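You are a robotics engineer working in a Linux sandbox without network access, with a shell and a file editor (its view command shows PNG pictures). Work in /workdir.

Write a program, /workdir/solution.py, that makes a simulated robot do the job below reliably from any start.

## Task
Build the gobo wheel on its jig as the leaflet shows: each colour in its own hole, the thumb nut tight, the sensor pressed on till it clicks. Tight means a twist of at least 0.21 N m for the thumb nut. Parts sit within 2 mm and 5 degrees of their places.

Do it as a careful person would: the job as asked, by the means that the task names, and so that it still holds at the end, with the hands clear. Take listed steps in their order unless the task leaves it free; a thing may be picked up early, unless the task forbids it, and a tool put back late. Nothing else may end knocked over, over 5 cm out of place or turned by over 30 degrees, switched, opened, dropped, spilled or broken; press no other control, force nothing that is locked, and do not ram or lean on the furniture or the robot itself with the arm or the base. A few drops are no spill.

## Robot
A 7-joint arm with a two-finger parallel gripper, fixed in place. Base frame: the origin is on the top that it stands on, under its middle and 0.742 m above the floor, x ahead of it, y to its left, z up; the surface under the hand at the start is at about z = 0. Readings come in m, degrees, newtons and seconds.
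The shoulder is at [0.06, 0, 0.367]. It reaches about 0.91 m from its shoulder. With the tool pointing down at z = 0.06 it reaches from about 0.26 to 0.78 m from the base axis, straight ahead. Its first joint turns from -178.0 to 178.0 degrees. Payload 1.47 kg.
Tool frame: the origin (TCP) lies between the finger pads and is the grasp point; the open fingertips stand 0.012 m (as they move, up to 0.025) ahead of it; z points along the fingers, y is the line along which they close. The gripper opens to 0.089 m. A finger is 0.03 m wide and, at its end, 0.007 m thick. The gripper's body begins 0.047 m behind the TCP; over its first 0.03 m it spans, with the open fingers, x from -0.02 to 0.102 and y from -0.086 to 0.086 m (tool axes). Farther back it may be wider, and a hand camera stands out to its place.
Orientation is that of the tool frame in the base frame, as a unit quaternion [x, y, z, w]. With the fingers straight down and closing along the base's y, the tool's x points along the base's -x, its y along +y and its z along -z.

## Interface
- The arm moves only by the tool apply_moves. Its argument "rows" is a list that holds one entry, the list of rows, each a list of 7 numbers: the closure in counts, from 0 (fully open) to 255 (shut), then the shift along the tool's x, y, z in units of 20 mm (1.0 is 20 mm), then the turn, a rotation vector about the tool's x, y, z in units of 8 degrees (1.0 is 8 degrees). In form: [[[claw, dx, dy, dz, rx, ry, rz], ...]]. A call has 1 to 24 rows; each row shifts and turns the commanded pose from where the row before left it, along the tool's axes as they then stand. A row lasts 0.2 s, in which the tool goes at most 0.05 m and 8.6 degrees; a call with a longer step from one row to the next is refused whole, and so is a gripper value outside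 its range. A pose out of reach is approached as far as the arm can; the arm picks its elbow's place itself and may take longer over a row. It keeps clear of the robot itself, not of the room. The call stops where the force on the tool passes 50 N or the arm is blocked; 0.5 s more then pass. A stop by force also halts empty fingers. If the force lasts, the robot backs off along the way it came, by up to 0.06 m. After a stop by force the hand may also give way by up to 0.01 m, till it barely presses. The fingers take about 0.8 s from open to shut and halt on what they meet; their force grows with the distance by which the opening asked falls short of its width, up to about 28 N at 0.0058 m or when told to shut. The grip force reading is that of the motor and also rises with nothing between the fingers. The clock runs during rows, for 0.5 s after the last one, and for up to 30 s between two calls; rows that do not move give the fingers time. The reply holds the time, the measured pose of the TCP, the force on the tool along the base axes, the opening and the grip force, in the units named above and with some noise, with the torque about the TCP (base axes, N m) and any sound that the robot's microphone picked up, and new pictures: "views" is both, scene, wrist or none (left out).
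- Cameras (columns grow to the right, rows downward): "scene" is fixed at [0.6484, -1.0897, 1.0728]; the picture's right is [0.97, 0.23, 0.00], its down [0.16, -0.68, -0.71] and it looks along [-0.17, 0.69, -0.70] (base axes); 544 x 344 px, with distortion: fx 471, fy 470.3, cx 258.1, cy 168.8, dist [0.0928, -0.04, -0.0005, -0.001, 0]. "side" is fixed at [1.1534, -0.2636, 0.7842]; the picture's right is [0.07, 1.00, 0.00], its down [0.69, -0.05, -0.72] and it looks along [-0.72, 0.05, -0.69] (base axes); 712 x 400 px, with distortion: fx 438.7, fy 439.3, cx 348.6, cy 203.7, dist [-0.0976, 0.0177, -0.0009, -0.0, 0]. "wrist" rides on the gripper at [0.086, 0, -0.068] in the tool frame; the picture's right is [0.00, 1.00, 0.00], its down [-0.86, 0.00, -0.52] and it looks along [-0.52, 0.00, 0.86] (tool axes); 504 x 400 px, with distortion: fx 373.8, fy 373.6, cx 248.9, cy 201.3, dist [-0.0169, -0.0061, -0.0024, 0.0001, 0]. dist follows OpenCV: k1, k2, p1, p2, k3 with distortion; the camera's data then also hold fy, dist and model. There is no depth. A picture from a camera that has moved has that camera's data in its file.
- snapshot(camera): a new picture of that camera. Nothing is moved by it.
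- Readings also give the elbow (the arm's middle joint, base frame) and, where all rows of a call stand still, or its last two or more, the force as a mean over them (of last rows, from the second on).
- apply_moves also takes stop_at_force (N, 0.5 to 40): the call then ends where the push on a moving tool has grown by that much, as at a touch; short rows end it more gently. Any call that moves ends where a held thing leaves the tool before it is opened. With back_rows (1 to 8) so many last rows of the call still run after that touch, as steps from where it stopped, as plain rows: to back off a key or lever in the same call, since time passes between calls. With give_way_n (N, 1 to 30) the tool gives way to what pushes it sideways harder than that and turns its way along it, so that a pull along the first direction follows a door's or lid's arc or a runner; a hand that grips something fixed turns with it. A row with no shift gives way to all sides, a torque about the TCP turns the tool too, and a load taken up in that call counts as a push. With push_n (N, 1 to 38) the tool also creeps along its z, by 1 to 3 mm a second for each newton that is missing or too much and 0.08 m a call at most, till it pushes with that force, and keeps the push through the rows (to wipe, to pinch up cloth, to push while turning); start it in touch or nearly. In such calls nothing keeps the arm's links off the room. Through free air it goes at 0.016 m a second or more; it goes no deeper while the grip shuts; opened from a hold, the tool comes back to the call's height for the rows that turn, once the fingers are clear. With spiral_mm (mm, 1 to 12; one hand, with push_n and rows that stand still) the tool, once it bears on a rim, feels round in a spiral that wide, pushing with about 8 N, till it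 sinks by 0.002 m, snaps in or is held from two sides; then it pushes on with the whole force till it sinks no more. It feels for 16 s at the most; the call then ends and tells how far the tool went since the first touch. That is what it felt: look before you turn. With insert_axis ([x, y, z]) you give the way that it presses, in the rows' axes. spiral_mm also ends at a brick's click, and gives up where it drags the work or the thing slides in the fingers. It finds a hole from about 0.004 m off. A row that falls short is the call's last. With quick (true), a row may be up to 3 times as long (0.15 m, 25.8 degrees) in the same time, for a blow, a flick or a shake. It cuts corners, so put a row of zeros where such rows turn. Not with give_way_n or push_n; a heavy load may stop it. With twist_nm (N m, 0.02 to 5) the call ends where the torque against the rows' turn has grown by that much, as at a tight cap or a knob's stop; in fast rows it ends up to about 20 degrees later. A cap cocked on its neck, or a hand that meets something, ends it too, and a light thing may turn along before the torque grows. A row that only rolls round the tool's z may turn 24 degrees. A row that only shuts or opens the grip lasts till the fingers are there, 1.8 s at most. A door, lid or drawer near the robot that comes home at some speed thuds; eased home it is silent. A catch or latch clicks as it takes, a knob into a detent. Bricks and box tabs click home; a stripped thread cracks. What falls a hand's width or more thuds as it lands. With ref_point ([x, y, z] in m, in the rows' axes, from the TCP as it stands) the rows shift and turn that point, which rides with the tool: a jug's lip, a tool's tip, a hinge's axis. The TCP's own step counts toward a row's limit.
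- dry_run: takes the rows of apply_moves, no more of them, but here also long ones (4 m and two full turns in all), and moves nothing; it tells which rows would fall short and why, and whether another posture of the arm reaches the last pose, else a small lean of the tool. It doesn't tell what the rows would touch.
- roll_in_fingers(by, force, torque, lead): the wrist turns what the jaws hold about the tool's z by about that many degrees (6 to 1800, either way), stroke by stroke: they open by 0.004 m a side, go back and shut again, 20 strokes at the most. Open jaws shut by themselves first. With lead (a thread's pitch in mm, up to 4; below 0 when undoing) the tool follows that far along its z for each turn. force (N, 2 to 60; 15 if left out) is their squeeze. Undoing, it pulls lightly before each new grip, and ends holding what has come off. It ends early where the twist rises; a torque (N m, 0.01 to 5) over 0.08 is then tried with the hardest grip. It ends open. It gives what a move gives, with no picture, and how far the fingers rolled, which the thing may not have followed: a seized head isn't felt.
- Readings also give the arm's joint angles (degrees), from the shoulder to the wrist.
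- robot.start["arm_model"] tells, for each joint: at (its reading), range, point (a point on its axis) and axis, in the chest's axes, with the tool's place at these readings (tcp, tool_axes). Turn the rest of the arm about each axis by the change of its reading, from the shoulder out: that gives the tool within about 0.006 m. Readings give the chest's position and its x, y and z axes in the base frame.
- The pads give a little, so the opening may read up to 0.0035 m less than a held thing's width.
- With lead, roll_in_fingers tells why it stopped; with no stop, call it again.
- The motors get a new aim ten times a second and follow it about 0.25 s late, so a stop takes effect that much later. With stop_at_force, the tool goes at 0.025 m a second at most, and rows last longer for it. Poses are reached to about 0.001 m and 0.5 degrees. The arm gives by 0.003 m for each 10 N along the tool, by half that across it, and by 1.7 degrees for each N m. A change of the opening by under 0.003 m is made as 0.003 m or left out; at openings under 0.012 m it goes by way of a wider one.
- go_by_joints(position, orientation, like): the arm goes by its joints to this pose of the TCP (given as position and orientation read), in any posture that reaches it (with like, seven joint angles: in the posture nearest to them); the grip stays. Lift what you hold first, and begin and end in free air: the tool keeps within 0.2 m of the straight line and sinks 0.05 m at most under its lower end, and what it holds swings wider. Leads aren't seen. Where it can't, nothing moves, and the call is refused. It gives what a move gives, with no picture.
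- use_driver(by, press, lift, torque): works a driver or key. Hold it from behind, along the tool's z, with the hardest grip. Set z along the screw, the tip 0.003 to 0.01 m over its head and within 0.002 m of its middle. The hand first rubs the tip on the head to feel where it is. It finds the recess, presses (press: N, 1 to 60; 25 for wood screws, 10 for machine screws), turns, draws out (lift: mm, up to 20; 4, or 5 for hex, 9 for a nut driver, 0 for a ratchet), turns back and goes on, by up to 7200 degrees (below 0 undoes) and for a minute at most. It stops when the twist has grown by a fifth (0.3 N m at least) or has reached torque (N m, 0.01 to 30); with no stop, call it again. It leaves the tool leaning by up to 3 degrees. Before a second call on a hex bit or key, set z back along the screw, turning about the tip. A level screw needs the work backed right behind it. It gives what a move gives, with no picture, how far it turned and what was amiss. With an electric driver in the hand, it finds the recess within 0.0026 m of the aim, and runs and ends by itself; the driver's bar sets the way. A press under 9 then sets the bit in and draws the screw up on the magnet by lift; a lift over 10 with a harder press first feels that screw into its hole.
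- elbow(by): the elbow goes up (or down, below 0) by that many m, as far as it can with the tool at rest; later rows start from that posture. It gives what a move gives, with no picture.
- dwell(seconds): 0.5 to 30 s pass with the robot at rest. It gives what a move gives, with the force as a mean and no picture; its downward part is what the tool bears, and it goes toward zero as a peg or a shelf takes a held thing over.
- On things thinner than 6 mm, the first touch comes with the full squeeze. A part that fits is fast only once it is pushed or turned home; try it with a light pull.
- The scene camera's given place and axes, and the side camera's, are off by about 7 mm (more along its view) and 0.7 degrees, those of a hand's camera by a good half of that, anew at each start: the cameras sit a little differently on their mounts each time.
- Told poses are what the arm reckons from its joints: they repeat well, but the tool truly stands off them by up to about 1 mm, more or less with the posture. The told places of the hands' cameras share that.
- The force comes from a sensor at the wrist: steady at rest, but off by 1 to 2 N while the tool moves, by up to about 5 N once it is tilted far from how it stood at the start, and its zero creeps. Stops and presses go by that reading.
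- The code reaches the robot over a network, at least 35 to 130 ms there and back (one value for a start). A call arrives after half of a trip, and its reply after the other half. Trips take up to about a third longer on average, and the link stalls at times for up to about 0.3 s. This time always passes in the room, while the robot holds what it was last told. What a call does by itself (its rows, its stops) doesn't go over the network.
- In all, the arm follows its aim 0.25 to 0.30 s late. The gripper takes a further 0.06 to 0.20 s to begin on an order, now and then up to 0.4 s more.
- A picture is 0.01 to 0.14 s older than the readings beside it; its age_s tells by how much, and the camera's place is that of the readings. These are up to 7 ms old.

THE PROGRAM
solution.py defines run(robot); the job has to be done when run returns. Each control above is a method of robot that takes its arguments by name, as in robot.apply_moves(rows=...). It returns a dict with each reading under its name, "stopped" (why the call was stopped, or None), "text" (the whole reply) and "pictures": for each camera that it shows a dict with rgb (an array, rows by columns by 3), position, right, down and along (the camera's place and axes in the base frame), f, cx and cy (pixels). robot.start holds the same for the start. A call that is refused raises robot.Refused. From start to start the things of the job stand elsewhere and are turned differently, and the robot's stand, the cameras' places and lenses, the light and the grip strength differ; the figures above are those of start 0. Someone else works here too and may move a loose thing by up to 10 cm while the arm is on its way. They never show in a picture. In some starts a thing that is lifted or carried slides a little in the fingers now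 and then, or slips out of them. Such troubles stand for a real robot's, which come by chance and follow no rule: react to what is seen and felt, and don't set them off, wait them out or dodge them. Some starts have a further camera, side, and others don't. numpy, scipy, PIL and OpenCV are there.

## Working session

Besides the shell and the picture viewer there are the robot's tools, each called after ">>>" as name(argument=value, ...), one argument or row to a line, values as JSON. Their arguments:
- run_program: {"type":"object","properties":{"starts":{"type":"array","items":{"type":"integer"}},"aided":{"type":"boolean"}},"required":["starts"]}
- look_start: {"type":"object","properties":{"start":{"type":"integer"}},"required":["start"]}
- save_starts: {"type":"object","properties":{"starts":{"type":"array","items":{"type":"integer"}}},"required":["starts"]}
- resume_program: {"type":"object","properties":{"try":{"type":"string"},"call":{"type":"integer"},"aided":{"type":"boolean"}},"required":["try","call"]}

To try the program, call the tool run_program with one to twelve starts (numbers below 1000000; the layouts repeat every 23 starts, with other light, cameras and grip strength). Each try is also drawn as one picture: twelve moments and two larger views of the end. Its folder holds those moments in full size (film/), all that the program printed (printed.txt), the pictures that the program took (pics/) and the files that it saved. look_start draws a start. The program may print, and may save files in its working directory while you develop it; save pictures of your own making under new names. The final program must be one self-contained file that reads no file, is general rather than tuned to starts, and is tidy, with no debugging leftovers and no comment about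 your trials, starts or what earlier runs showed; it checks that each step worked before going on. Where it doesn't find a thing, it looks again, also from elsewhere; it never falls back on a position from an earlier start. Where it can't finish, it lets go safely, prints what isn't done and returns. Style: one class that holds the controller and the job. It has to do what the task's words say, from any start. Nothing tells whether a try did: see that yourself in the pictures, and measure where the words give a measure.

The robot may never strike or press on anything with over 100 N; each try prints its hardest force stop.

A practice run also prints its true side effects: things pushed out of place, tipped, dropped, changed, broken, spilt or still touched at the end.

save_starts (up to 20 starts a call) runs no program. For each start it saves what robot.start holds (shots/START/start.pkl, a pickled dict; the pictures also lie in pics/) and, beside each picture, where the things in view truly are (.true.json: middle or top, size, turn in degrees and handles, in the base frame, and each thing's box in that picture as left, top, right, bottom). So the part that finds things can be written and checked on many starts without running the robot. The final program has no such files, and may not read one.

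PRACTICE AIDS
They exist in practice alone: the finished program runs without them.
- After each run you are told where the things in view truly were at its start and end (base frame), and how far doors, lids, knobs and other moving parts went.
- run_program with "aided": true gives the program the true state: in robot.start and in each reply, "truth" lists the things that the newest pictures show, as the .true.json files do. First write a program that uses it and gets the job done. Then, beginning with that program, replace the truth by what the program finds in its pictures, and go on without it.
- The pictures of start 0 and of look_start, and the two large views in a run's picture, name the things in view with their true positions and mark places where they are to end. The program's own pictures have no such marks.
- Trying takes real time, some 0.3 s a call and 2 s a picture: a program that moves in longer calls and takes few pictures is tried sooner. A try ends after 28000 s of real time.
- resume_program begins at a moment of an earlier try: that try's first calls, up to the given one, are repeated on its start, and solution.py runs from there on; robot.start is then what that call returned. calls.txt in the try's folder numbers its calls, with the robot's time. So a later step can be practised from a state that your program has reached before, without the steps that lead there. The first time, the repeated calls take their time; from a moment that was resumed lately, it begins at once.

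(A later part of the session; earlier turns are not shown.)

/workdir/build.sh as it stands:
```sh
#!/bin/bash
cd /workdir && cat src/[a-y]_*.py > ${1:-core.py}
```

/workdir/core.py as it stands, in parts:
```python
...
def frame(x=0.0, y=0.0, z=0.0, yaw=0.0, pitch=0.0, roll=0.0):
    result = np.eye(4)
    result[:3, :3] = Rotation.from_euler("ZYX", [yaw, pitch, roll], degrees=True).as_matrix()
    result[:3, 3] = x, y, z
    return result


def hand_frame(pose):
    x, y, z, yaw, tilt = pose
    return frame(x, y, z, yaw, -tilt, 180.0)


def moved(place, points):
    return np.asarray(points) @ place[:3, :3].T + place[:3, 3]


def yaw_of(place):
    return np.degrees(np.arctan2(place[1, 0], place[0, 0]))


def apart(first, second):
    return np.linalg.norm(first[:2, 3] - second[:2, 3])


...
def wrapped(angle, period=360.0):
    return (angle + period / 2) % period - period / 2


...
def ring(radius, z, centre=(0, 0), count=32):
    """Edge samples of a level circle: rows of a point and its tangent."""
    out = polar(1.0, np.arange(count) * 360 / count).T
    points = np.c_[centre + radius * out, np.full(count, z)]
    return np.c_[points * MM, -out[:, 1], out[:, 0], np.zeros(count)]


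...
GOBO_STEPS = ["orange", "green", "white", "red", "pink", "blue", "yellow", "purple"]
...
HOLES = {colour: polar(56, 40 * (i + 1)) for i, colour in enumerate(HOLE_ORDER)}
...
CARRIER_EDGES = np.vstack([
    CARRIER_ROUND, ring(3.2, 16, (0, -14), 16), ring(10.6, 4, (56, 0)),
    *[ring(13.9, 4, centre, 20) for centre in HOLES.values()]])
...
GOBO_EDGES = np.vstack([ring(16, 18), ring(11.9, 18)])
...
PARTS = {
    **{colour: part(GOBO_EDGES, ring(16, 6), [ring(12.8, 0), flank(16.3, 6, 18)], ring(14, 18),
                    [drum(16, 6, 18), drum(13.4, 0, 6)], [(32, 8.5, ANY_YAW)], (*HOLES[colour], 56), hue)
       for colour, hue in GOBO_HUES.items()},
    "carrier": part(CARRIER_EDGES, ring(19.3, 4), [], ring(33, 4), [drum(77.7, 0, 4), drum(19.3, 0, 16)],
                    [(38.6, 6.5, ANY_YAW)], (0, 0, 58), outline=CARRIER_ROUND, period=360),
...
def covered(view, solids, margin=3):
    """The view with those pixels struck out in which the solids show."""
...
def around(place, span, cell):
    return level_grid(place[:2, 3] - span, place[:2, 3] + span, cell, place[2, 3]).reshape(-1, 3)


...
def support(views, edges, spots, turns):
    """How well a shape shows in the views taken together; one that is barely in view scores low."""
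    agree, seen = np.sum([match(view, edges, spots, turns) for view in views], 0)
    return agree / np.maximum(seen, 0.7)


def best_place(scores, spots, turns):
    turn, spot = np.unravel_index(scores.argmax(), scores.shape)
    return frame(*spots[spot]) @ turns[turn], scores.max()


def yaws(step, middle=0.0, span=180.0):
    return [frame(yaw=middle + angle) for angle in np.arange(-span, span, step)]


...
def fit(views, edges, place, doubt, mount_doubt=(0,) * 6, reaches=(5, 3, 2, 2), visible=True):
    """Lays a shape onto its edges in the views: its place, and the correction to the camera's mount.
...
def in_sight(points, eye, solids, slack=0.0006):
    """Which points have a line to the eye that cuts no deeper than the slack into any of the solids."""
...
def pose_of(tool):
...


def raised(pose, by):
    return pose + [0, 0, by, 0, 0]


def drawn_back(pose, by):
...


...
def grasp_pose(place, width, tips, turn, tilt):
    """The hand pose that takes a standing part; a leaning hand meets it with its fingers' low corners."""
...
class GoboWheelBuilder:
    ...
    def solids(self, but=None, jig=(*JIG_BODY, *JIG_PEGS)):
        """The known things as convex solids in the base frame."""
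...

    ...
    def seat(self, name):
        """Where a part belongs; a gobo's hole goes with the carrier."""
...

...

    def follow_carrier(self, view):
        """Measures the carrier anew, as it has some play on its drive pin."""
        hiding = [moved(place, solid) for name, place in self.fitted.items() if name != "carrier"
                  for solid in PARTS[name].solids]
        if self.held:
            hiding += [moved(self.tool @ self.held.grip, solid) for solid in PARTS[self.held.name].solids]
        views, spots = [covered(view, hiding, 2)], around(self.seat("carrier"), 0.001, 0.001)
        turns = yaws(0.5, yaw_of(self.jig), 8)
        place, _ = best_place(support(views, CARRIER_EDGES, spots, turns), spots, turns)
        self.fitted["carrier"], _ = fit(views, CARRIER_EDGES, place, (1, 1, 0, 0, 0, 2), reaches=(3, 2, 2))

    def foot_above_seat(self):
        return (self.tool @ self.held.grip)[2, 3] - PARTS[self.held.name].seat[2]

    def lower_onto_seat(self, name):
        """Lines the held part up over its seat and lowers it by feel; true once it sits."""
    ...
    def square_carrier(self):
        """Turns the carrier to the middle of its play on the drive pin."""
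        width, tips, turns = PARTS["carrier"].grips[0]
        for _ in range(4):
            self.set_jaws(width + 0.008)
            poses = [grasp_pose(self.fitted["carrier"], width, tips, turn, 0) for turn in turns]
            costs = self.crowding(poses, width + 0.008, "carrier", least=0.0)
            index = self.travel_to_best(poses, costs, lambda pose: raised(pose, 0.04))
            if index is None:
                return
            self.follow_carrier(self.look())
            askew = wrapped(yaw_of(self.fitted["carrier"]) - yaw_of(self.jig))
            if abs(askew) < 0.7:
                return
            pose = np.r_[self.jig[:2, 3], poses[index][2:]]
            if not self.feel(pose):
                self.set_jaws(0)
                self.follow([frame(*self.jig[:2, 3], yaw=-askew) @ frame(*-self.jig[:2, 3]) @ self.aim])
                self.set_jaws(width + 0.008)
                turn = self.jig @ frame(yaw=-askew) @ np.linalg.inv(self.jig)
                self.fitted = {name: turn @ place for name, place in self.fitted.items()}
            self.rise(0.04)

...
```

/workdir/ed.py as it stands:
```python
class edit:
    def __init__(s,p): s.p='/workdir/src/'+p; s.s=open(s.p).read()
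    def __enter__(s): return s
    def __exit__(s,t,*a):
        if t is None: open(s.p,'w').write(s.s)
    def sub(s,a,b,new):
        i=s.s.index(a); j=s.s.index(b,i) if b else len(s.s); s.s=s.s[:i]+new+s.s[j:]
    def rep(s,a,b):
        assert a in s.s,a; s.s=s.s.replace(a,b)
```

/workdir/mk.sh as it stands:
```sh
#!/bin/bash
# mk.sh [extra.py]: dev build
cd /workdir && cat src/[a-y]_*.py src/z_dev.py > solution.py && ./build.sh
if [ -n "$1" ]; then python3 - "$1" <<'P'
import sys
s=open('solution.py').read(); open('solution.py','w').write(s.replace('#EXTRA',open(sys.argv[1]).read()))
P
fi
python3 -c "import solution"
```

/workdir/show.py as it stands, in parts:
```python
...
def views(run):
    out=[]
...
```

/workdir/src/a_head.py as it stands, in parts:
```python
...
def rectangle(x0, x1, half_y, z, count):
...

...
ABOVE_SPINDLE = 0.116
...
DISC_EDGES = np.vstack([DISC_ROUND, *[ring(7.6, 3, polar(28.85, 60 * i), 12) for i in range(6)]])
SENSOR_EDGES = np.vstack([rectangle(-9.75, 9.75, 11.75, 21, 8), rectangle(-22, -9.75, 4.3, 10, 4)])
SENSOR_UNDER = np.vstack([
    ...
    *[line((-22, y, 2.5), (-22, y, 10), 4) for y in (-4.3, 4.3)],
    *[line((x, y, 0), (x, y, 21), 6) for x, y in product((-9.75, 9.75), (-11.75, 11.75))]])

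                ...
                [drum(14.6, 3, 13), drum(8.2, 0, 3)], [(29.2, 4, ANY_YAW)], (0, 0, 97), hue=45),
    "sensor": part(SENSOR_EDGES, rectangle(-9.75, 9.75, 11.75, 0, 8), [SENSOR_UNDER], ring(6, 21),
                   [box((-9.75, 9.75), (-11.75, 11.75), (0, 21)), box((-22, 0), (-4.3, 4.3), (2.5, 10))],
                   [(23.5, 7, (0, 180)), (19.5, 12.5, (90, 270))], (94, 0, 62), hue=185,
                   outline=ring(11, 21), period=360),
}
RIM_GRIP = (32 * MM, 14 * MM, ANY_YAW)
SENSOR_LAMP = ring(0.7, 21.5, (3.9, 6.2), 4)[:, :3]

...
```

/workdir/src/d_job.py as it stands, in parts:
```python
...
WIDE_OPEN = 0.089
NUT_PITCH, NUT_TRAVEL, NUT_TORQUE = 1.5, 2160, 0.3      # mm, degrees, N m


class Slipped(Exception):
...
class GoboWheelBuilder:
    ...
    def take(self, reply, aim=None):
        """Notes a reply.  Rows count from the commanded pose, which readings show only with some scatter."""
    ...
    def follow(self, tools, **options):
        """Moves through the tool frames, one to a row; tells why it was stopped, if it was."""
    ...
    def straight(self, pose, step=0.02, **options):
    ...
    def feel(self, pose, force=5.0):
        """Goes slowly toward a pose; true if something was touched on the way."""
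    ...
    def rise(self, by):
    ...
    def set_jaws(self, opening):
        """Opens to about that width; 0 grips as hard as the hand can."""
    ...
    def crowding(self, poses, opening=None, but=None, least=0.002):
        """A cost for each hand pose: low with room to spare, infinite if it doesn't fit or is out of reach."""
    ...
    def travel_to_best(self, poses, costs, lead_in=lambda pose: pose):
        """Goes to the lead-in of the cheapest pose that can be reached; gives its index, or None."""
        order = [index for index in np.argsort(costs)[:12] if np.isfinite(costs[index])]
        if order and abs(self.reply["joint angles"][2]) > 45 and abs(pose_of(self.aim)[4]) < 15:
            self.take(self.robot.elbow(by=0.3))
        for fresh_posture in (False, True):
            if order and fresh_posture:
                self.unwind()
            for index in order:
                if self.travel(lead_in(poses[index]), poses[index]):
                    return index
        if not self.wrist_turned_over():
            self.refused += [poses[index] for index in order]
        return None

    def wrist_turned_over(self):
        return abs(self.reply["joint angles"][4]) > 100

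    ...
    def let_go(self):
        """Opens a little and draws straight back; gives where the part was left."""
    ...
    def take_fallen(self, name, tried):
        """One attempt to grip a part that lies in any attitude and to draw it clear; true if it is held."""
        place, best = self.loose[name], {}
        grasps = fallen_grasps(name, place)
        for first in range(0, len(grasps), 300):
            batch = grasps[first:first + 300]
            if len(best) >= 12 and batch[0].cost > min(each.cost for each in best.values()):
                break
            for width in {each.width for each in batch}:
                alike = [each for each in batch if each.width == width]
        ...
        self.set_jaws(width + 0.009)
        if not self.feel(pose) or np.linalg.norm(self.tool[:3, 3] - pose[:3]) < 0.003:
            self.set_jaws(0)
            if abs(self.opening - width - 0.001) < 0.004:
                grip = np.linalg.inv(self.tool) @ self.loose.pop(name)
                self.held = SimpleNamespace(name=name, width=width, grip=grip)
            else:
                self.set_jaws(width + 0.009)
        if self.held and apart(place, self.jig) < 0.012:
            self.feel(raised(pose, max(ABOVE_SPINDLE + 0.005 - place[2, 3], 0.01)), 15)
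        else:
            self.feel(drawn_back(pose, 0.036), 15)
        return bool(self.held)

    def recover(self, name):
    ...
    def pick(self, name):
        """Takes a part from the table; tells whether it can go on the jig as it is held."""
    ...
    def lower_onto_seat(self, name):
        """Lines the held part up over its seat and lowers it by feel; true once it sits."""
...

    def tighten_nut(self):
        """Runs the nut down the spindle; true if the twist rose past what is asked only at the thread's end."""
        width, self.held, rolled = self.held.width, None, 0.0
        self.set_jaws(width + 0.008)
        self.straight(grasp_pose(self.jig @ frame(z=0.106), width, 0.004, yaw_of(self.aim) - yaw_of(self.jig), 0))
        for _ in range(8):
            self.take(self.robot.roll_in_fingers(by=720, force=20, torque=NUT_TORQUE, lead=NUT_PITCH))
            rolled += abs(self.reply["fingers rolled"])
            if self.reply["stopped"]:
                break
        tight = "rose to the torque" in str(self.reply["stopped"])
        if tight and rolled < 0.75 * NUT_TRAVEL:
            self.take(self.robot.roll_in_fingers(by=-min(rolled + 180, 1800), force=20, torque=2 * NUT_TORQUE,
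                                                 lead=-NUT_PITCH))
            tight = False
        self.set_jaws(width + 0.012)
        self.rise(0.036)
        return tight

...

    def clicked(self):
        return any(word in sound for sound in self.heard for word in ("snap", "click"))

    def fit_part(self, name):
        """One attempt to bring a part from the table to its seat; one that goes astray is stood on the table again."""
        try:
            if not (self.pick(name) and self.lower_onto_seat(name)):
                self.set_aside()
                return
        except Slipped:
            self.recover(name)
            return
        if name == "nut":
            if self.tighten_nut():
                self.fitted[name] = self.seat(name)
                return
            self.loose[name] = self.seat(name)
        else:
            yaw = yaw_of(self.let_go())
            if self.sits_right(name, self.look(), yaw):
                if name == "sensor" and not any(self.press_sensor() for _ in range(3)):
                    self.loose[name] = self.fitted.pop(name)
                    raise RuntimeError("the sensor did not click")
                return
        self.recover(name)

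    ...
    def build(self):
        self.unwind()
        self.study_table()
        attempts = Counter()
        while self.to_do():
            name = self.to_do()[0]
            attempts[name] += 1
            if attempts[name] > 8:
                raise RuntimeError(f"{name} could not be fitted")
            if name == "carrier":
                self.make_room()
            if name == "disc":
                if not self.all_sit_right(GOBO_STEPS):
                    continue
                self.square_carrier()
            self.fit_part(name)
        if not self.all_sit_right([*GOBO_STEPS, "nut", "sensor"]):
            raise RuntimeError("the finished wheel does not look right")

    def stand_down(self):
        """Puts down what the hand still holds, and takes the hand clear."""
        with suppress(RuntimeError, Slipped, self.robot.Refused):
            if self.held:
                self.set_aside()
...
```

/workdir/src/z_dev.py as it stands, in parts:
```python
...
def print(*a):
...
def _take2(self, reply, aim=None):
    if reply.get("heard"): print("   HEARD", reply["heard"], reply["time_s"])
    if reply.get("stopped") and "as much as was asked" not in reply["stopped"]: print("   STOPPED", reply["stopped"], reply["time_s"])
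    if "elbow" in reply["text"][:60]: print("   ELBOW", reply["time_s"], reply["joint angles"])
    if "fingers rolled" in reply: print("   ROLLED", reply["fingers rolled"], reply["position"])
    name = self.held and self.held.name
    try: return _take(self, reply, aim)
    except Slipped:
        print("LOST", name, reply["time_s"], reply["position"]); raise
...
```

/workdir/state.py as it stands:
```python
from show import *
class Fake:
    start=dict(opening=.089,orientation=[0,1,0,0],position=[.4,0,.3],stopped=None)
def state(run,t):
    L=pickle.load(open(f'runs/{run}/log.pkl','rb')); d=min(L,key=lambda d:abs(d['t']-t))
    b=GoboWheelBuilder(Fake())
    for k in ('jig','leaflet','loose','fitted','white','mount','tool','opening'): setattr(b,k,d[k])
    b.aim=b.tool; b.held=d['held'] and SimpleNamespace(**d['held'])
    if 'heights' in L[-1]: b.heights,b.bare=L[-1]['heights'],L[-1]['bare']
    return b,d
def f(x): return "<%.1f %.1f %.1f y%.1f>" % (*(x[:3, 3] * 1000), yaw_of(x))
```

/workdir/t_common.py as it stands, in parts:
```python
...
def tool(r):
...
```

View /workdir/v/a.png

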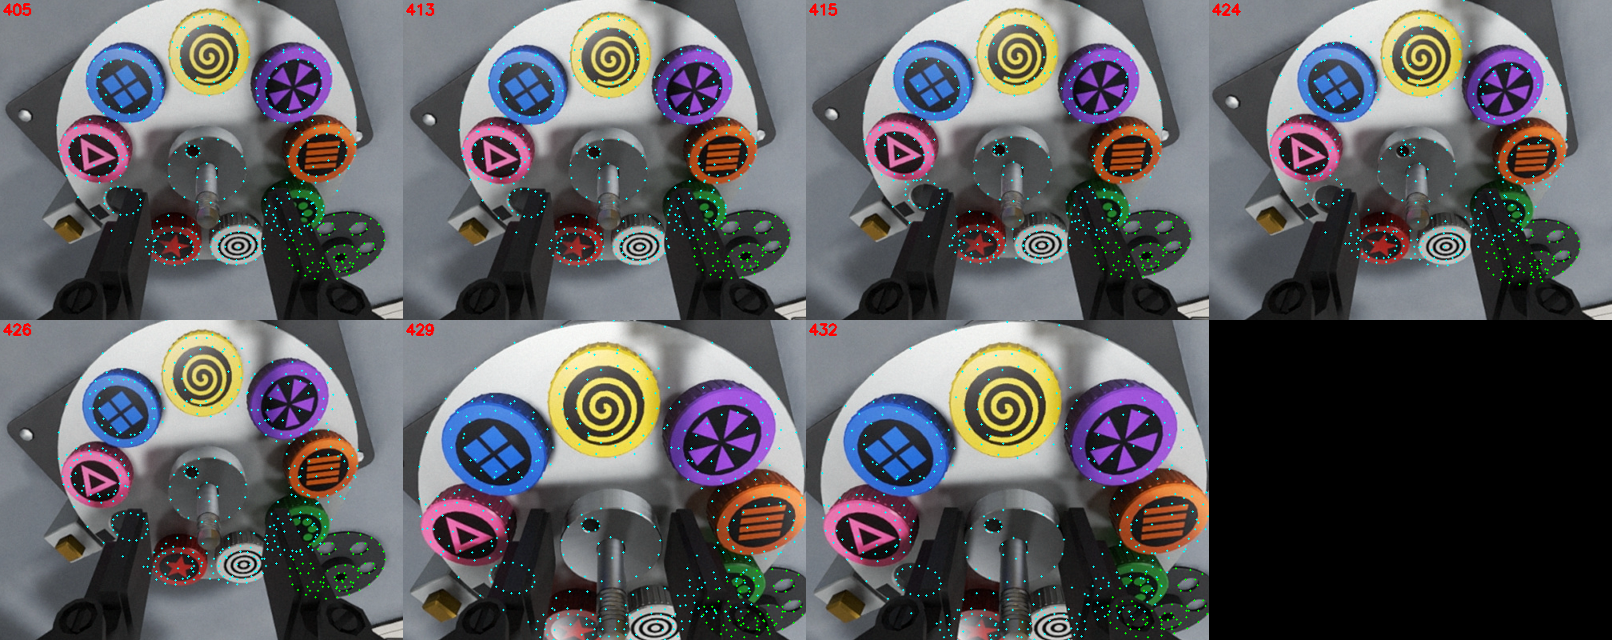

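```bash
cd /workdir && cp -r src src_bak5 && python3 - <<'E'
from ed import *
with edit('d_job.py') as e:
    e.sub('    def follow_carrier(self, view):','    def foot_above_seat','''    def follow_carrier(self, view):
        """Measures the carrier anew, with the gobos in it, as it has some play on its drive pin."""
        before, filled = self.fitted["carrier"], [name for name in HOLES if name in self.fitted]
        edges = np.vstack([CARRIER_EDGES, *(GOBO_EDGES + np.r_[PARTS[name].seat - PARTS["carrier"].seat, 0, 0, 0]
                                            for name in filled)])
        edges = edges[in_sight(moved(before, edges[:, :3]), view.camera[:3, 3], self.solids())]
        if self.held:
            view = covered(view, [moved(self.tool @ self.held.grip, each) for each in PARTS[self.held.name].solids], 2)
        spots, turns = around(self.seat("carrier"), 0.001, 0.001), yaws(0.5, yaw_of(self.jig), 8)
        place, _ = best_place(support([view], edges, spots, turns), spots, turns)
        place, _ = fit([view], edges, place, (1, 1, 0, 0, 0, 2), reaches=(3, 2, 2))
        for name in ["carrier", *filled]:
            self.fitted[name] = place @ np.linalg.inv(before) @ self.fitted[name]

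''')
    e.rep('''                turn = self.jig @ frame(yaw=-askew) @ np.linalg.inv(self.jig)
                self.fitted = {name: turn @ place for name, place in self.fitted.items()}
''','')
E
cp core.py core_old.py; ./build.sh; cat t_common.py | head -20
cat > t21.py <<'E'
import sys,copy,glob
from state import *
import core_old
for run in sys.argv[1:]:
    out=[]
    for d,v in views(run):
        if 'carrier' not in d['fitted'] or np.linalg.norm(d['tool'][:2,3]-d['jig'][:2,3])>0.075 or d['tool'][2,3]>.3: continue
        r=[]
        for cls in (core_old.GoboWheelBuilder,GoboWheelBuilder):
            b=cls(Fake())
            for k in ('jig','leaflet','loose','fitted','white','mount','tool','opening'): setattr(b,k,copy.deepcopy(d[k]))
            b.held=d['held'] and SimpleNamespace(**d['held'])
            if not b.held:
                for n in GOBO_STEPS:
                    if n not in b.loose and n not in b.fitted: b.fitted[n]=b.seat(n)
            b.follow_carrier(v); r.append(np.linalg.inv(b.jig)@b.fitted['carrier'])
        out.append("%s%.1f/%.1f(%.1f)"%('h' if b.held else '',yaw_of(r[0]),yaw_of(r[1]),apart(*r)*1000))
    print(run,*out)
E
python3 t21.py 024_start112 019_start112 019_start115 016_start111 019_start129
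```

```text
import subprocess; subprocess.run('./build.sh')
from core import *
from dev import survey,struth
from mont import mont
import time,pickle,sys
np.set_printoptions(precision=3,suppress=True,linewidth=200)
def tool(r):
    T=np.eye(4); T[:3,:3]=Rotation.from_quat(r['orientation']).as_matrix(); T[:3,3]=r['position']; return T
def sviews(s):
    st,Rr=survey(s)
    return [covered(make_view(r['pictures']['wrist']),[moved(tool(r),f) for f in finger_solids(r['opening'])]+STAND_SOLIDS) for r in Rr]
def bgr(v): return np.ascontiguousarray(v.rgb[...,::-1].clip(0,255).astype(np.uint8))
def draw(v,pts,im=None,col=(0,255,0)):
    im=bgr(v) if im is None else im
    for u in pixels(v,pts).round().astype(int):
        if abs(u).max()<5000: cv2.circle(im,tuple(map(int,u)),1,col,-1)
    return im
TN={'gobo carrier':'carrier','retaining disc':'disc','nylon collar':'collar','thumb nut':'nut','index sensor':'sensor'}
def ptruth(s):
    o={}
024_start112 0.9/0.5(0.2) -4.0/-0.5(0.2) -4.7/-0.5(0.2) 6.5/4.0(0.3) 4.5/4.0(0.2) 6.4/4.0(0.3) 6.4/4.0(0.2) 0.6/-0.0(0.2) -4.4/-0.5(0.3) -3.8/-0.5(0.2) -3.6/-0.5(0.5) -0.9/-0.6(0.3) -5.0/-0.5(0.4) 5.5/4.5(0.2) 7.4/4.4(0.3) 7.0/4.5(0.3) 4.9/4.5(0.2) 7.0/4.5(0.3) 4.7/4.3(0.2) 0.9/1.3(0.3) 1.4/1.2(0.2) 3.6/1.2(0.3) 3.8/1.2(0.3) 3.8/1.2(0.2) 0.8/1.2(0.3) -0.0/0.4(0.3) -3.4/0.3(0.2) 0.7/0.3(0.2) 0.8/0.4(0.2) -3.8/0.4(0.2) 0.1/0.4(0.3) -4.7/-1.5(0.5) -4.6/-1.6(0.3) -4.6/-1.6(0.4) -4.6/-1.6(0.3) -0.7/-1.6(0.2) -0.5/-1.2(0.2) -1.0/-0.7(0.4) -1.1/-0.7(0.3) -3.9/-0.7(0.5)
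019_start112 h-0.3/-0.3(0.0) 0.0/0.2(0.3) h0.2/0.1(0.3) 0.4/0.3(0.3) h0.6/0.7(0.3) 2.3/2.2(0.2) h1.4/2.1(1.2) 1.5/2.2(0.8) h2.4/2.4(0.2) 2.4/1.9(0.6) h1.3/1.8(0.2) 0.5/0.6(0.7) h0.7/0.4(0.2) -0.3/-1.3(0.8) h-0.4/-1.1(0.4) -2.0/-1.9(0.3) -3.1/-2.1(0.3) -1.5/-2.1(0.3) -0.6/-0.4(0.2) -0.1/0.5(0.5) 0.5/0.5(0.3) 1.0/0.5(0.2) -3.5/-0.5(0.2) 3.8/3.3(0.2) -3.0/-0.5(0.3) h6.4/2.9(0.5) 2.7/3.0(0.3) h-1.3/3.0(0.2) h-0.9/3.0(0.2) 3.8/3.0(0.2) h-1.1/3.0(0.1)
019_start115 h0.9/0.9(0.0) -1.3/-0.5(0.4) h-0.8/-0.5(0.1) -1.6/-0.9(0.4) h-1.2/-0.9(0.2) -3.0/-2.4(0.6) h-2.5/-2.4(0.1) -3.5/-3.4(0.1) h-3.8/-3.2(0.5) -4.9/-5.2(0.2) h-5.0/-5.2(0.4) -3.7/-4.0(0.2) h-3.6/-3.8(0.2) -2.7/-3.0(0.2) h1.1/-3.0(0.7) h-3.3/-3.0(0.4) h-3.5/-2.9(0.4) -3.7/-4.2(0.5) -4.6/-4.3(0.2) -5.0/-4.3(0.8) 0.5/1.0(0.5) h0.5/1.0(0.3) 0.5/1.1(0.6) h0.6/1.1(0.6) 0.7/1.0(0.6) h0.7/1.1(0.6) 1.2/1.0(0.3)
016_start111 h0.1/0.1(0.0) -0.0/0.2(0.2) h-0.0/0.1(0.4) 0.4/0.3(0.1) h0.2/0.3(0.2) 1.8/1.6(0.3) h1.4/1.8(1.0) 3.2/3.4(1.1) h3.4/3.3(0.2) 2.8/3.9(0.3) h4.4/3.9(0.5) 2.2/3.1(0.5) h3.5/2.7(0.6) 2.3/1.5(0.8) h2.3/1.8(0.9) 1.9/0.7(0.4) 0.8/1.0(0.2) 0.3/0.8(0.5) h-5.6/0.6(0.6) 1.2/0.7(0.6) h-2.2/0.6(0.7) -5.3/0.7(0.6) h-2.8/0.8(0.6) 1.7/1.0(0.2)
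019_start129 h-0.6/-0.6(0.0) -0.4/-0.3(0.2) h-0.8/-0.7(0.1) -2.5/-1.9(0.6) h-2.3/-2.0(0.2) -4.5/-3.5(0.1) h-4.3/-3.2(0.9) -4.3/-3.5(0.7) h-3.8/-3.6(0.3) -3.1/-3.2(0.2) h-3.4/-3.3(0.1) -2.2/-2.4(0.2) h-5.1/-2.5(0.7) -3.7/-4.1(0.2) h-3.3/-4.0(1.1) -3.0/-4.0(0.3) -4.3/-4.2(0.3) -4.4/-4.2(0.3) 0.0/0.3(0.6) h0.0/0.6(0.5) 0.1/0.3(0.4) 0.4/0.3(0.0) h0.0/0.4(0.4) 0.1/0.3(0.3) h0.1/0.4(0.3)
```

```bash
cd /workdir && cat > t22.py <<'E'
import sys,copy,glob
from state import *
import core_old,core
src=open('core.py').read()
def variant(a,b):
    g={}; assert a in src; exec(src.replace(a,b),g); return g['GoboWheelBuilder']
C=[core_old.GoboWheelBuilder,GoboWheelBuilder,variant('*(GOBO_EDGES + np.r_','*(GOBO_EDGES[::4] + np.r_'),variant('*(GOBO_EDGES + np.r_','*(GOBO_EDGES[::7] + np.r_'),variant('*(GOBO_EDGES + np.r_','*(GOBO_EDGES[32::2] + np.r_')]
E=[];Y=[]
for run in sorted(glob.glob('runs/019_*'))+['runs/024_start112']:
    run=run[5:]
    for d,v in views(run):
        if 'carrier' not in d['fitted'] or np.linalg.norm(d['tool'][:2,3]-d['jig'][:2,3])>0.075 or d['tool'][2,3]>.3: continue
        r=[];B=[]
        for cls in C:
            b=cls(Fake())
            for k in ('jig','leaflet','loose','fitted','white','mount','tool','opening'): setattr(b,k,copy.deepcopy(d[k]))
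            b.held=d['held'] and SimpleNamespace(**d['held'])
            if not b.held:
                for n in GOBO_STEPS:
                    if n not in b.loose and n not in b.fitted: b.fitted[n]=b.seat(n)
            b.follow_carrier(v); B.append(b)
        if b.held and b.held.name in HOLES:
            n=b.held.name; S=[x.seat(n) for x in B]
            vv=covered(v,[moved(b.tool@b.held.grip,s) for s in PARTS[n].solids]+[moved(p,s) for k,p in B[1].fitted.items() if k!='carrier' for s in PARTS[k].solids],2)
            m=S[0].copy(); m[:2,3]=np.median([s[:2,3] for s in S],0)
            ref,_=fit([vv],ring(13.9,6,count=60),m,(3,3,0,0,0,0),reaches=(4,3,2))
            E.append([((s[:3,3]-ref[:3,3])@b.tool[:3,:2])*1000 for s in S])
        elif all(n in b.fitted for n in HOLES): Y.append([wrapped(yaw_of(x.fitted['carrier'])-yaw_of(B[1].fitted['carrier'])) for x in B])
E=np.array(E);Y=np.array(Y)
print(len(E),'mean',E.mean(0).round(2).tolist(),'\nsd',E.std(0).round(2).tolist(),'\np95',np.percentile(np.linalg.norm(E,axis=2),[50,95,100],axis=0))
print(np.percentile(abs(Y),[50,95,100],axis=0))
E
python3 t22.py
```

```text
101 mean [[0.02, 0.15], [-0.0, 0.16], [0.08, 0.18], [0.1, 0.18], [0.05, 0.17]] 
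sd [[0.58, 0.38], [0.29, 0.38], [0.27, 0.41], [0.27, 0.41], [0.27, 0.39]] 
p95 [[0.369 0.435 0.441 0.441 0.42 ]
 [1.435 0.857 0.874 0.921 0.875]
 [3.65  1.104 1.497 1.517 1.056]]
[[0.493 0.    0.052 0.077 0.031]
 [4.922 0.    0.249 0.323 0.113]
 [7.674 0.    0.72  0.568 0.331]]
```

```bash
cd /workdir && python3 - <<'E'
from ed import *
with edit('a_head.py') as e:
    e.rep('rectangle(-9.75, 9.75, 11.75, 21, 8)','rectangle(-9.75, 9.75, 11.75, 22, 8)')
    e.rep('(x, y, 21), 6)','(x, y, 22), 6)')
    e.rep('ring(6, 21),','ring(6, 22),')
    e.rep('(-11.75, 11.75), (0, 21))','(-11.75, 11.75), (0, 22))')
    e.rep('outline=ring(11, 21)','outline=ring(11, 22)')
    e.rep('ring(0.7, 21.5,','ring(0.7, 22.3,')
with edit('d_job.py') as e:
    e.sub('    def tighten_nut(self):','    def clicked(self):','''    def roll(self, by, torque):
        """Rolls the nut, from a wrist that has been turned back for it; tells how far the fingers rolled."""
        back = STROKE_START - self.reply["joint angles"][6]
        self.follow([self.aim @ frame(yaw=back * share) for share in (1 / 3, 2 / 3, 1)])
        self.raise_elbow()
        self.take(self.robot.roll_in_fingers(by=by, force=20, torque=torque, lead=NUT_PITCH * np.sign(by)))
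        return abs(self.reply["fingers rolled"])

    def tighten_nut(self):
        """Runs the nut down the spindle; true if the twist rose past what is asked only at the thread's end.

        A nut that binds early or never gets tight is run up again.
        """
        width, self.held, rolled, tight = self.held.width, None, 0.0, False
        self.set_jaws(width + 0.014)
        self.straight(grasp_pose(self.jig @ frame(z=0.106), width, 0.004, yaw_of(self.aim) - yaw_of(self.jig), 0))
        for _ in range(12):
            if not tight and rolled < 1.4 * NUT_TRAVEL:
                rolled += self.roll(540, NUT_TORQUE)
                tight = "rose to the torque" in str(self.reply["stopped"])
        tight &= rolled > 0.75 * NUT_TRAVEL
        for _ in range(0 if tight else 4):
            self.roll(-min(rolled, NUT_TRAVEL) / 4 - 45, 2 * NUT_TORQUE)
        self.set_jaws(width + 0.014)
        self.rise(0.036)
        return tight

    def press_sensor(self):
        """Presses on the sensor with the shut fingertips, harder and harder, until it clicks."""
        top = self.fitted["sensor"] @ frame(*2 * PARTS["sensor"].middle)
        poses = np.array([grasp_pose(top, 0.0, 0.0, *each) for each in product(range(0, 360, 90), (0, -12, -22))])
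        costs = self.crowding(poses, 0.0, "sensor") + np.abs(wrapped(poses[:, 3] - yaw_of(self.aim))) / 45
        self.set_jaws(0)
        index = self.travel_to_best(poses, costs - poses[:, 4], lambda pose: raised(pose, 0.03))
        if index is None:
            return
        pose = poses[index]
        self.straight(raised(pose, 0.008))
        self.feel(raised(pose, -0.003), 4)
        for force in (15, 28, 38, 38):
            if not self.clicked():
                self.follow([self.aim] * 6, push_n=force, give_way_n=1)
        self.straight(raised(pose, 0.036), step=0.012)

''')
    e.rep('''        if order and abs(self.reply["joint angles"][2]) > 45 and abs(pose_of(self.aim)[4]) < 15:
            self.take(self.robot.elbow(by=0.3))
''','''        if order:
            self.raise_elbow()
''')
    e.rep('''    def wrist_turned_over(self):''','''    def raise_elbow(self):
        """Brings the elbow back up where it has drifted far out to a side."""
        if abs(self.reply["joint angles"][2]) > 45 and abs(pose_of(self.aim)[4]) < 15:
            self.take(self.robot.elbow(by=0.3))

    def wrist_turned_over(self):''')
    e.rep('''# mm, degrees, N m
''','''# mm, degrees, N m
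STROKE_START = -80.0                                    # angle of the last joint before it rolls the nut
''')
    e.rep('''        try:
            if not (self.pick(name) and self.lower_onto_seat(name)):
''','''        try:
            direct = self.pick(name)
            self.heard.clear()
            if not (direct and self.lower_onto_seat(name)):
''')
    e.rep('''                if name == "sensor" and not any(self.press_sensor() for _ in range(3)):
                    self.loose[name] = self.fitted.pop(name)
                    raise RuntimeError("the sensor did not click")
                return
''','''                return
''')
    e.rep('''            self.fit_part(name)
''','''            self.fit_part(name)
        for _ in range(3):
            if not self.clicked():
                self.press_sensor()
        if not self.clicked():
            self.loose["sensor"] = self.fitted.pop("sensor")
            raise RuntimeError("the sensor did not click")
''')
    e.rep('''        if self.held and apart(place, self.jig) < 0.012:
            self.feel(raised(pose, max(ABOVE_SPINDLE + 0.005 - place[2, 3], 0.01)), 15)
        else:
            self.feel(drawn_back(pose, 0.036), 15)
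        return bool(self.held)
''','''        clear = drawn_back(pose, 0.036)
        if self.held and apart(place, self.jig) < 0.012:
            clear = raised(pose, max(ABOVE_SPINDLE + 0.005 - place[2, 3], 0.01))
        if self.feel(clear, 15) and self.held:
            self.loose[name] = self.let_go()
        return bool(self.held)
''')
    e.rep('''        """One attempt to grip a part that lies in any attitude and to draw it clear; true if it is held."""''',
    '''        """One attempt to grip a part that lies in any attitude and to draw it clear; true if it came free."""''')
E
grep -n "ROLLED" src/z_dev.py && sed -i 's/print("   ROLLED", reply\["fingers rolled"\], reply\["position"\])/print("   ROLLED", reply["fingers rolled"], reply["position"], reply["joint angles"], reply["time_s"])/' src/z_dev.py; grep -h "ROLLED" runs/019_start129/trace.txt runs/019_start123/trace.txt; ./mk.sh
```

```text
70:    if "fingers rolled" in reply: print("   ROLLED", reply["fingers rolled"], reply["position"])
   ROLLED 720.0 [0.2646, -0.1467, 0.1327]
   ROLLED 720.0 [0.265, -0.1466, 0.1286]
   ROLLED 720.0 [0.2649, -0.147, 0.1254]
   ROLLED 21.0 [0.2649, -0.1473, 0.1252]
   ROLLED 720.0 [0.2241, 0.201, 0.1317]
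   ROLLED 720.0 [0.2239, 0.2012, 0.1287]
   ROLLED 720.0 [0.2235, 0.2007, 0.125]
   ROLLED 1.0 [0.2239, 0.2011, 0.1247]
```

```bash
cd /workdir && python3 - <<'E'
from ed import *
with edit('d_job.py') as e:
    e.sub('    def roll(self, by, torque):','    def press_sensor(self):','''    def turn_wrist(self, angle):
        """Turns the open hand about the spindle until the last joint stands at that angle."""
        yaw, turn = yaw_of(self.aim), self.reply["joint angles"][6] - angle
        self.follow([hand_frame((*self.jig[:2, 3], self.aim[2, 3], yaw + turn * share, 0)) for share in (0.5, 1)])

    def roll(self, by, torque):
        """Rolls the nut, from a posture that leaves room for the strokes; tells how far the fingers rolled."""
        self.turn_wrist(-80 * np.sign(by))
        self.raise_elbow()
        self.take(self.robot.roll_in_fingers(by=by, force=20, torque=torque, lead=NUT_PITCH * float(np.sign(by))))
        return abs(self.reply["fingers rolled"])

    def tighten_nut(self):
        """Runs the nut down the spindle; true if the twist rose past what is asked only at the thread's end.

        A nut that binds early or never gets tight is run up again.
        """
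        width, self.held, rolled = self.held.width, None, 0.0
        self.set_jaws(width + 0.014)
        self.straight(grasp_pose(self.jig @ frame(z=0.106), width, 0.004, yaw_of(self.aim) - yaw_of(self.jig), 0))
        for _ in range(12):
            rolled += self.roll(600, NUT_TORQUE)
            tight = "rose to the torque" in str(self.reply["stopped"])
            if tight or rolled > 1.3 * NUT_TRAVEL:
                break
        tight = tight and rolled > 0.75 * NUT_TRAVEL
        if not tight:
            self.roll(-min(rolled + 180, 1800), 2 * NUT_TORQUE)
            self.set_jaws(width + 0.014)
        self.rise(0.036)
        self.turn_wrist(0)
        return tight

''')
    e.rep('''STROKE_START = -80.0                                    # angle of the last joint before it rolls the nut
''','')
E
./mk.sh
```

```text
(no output)
```

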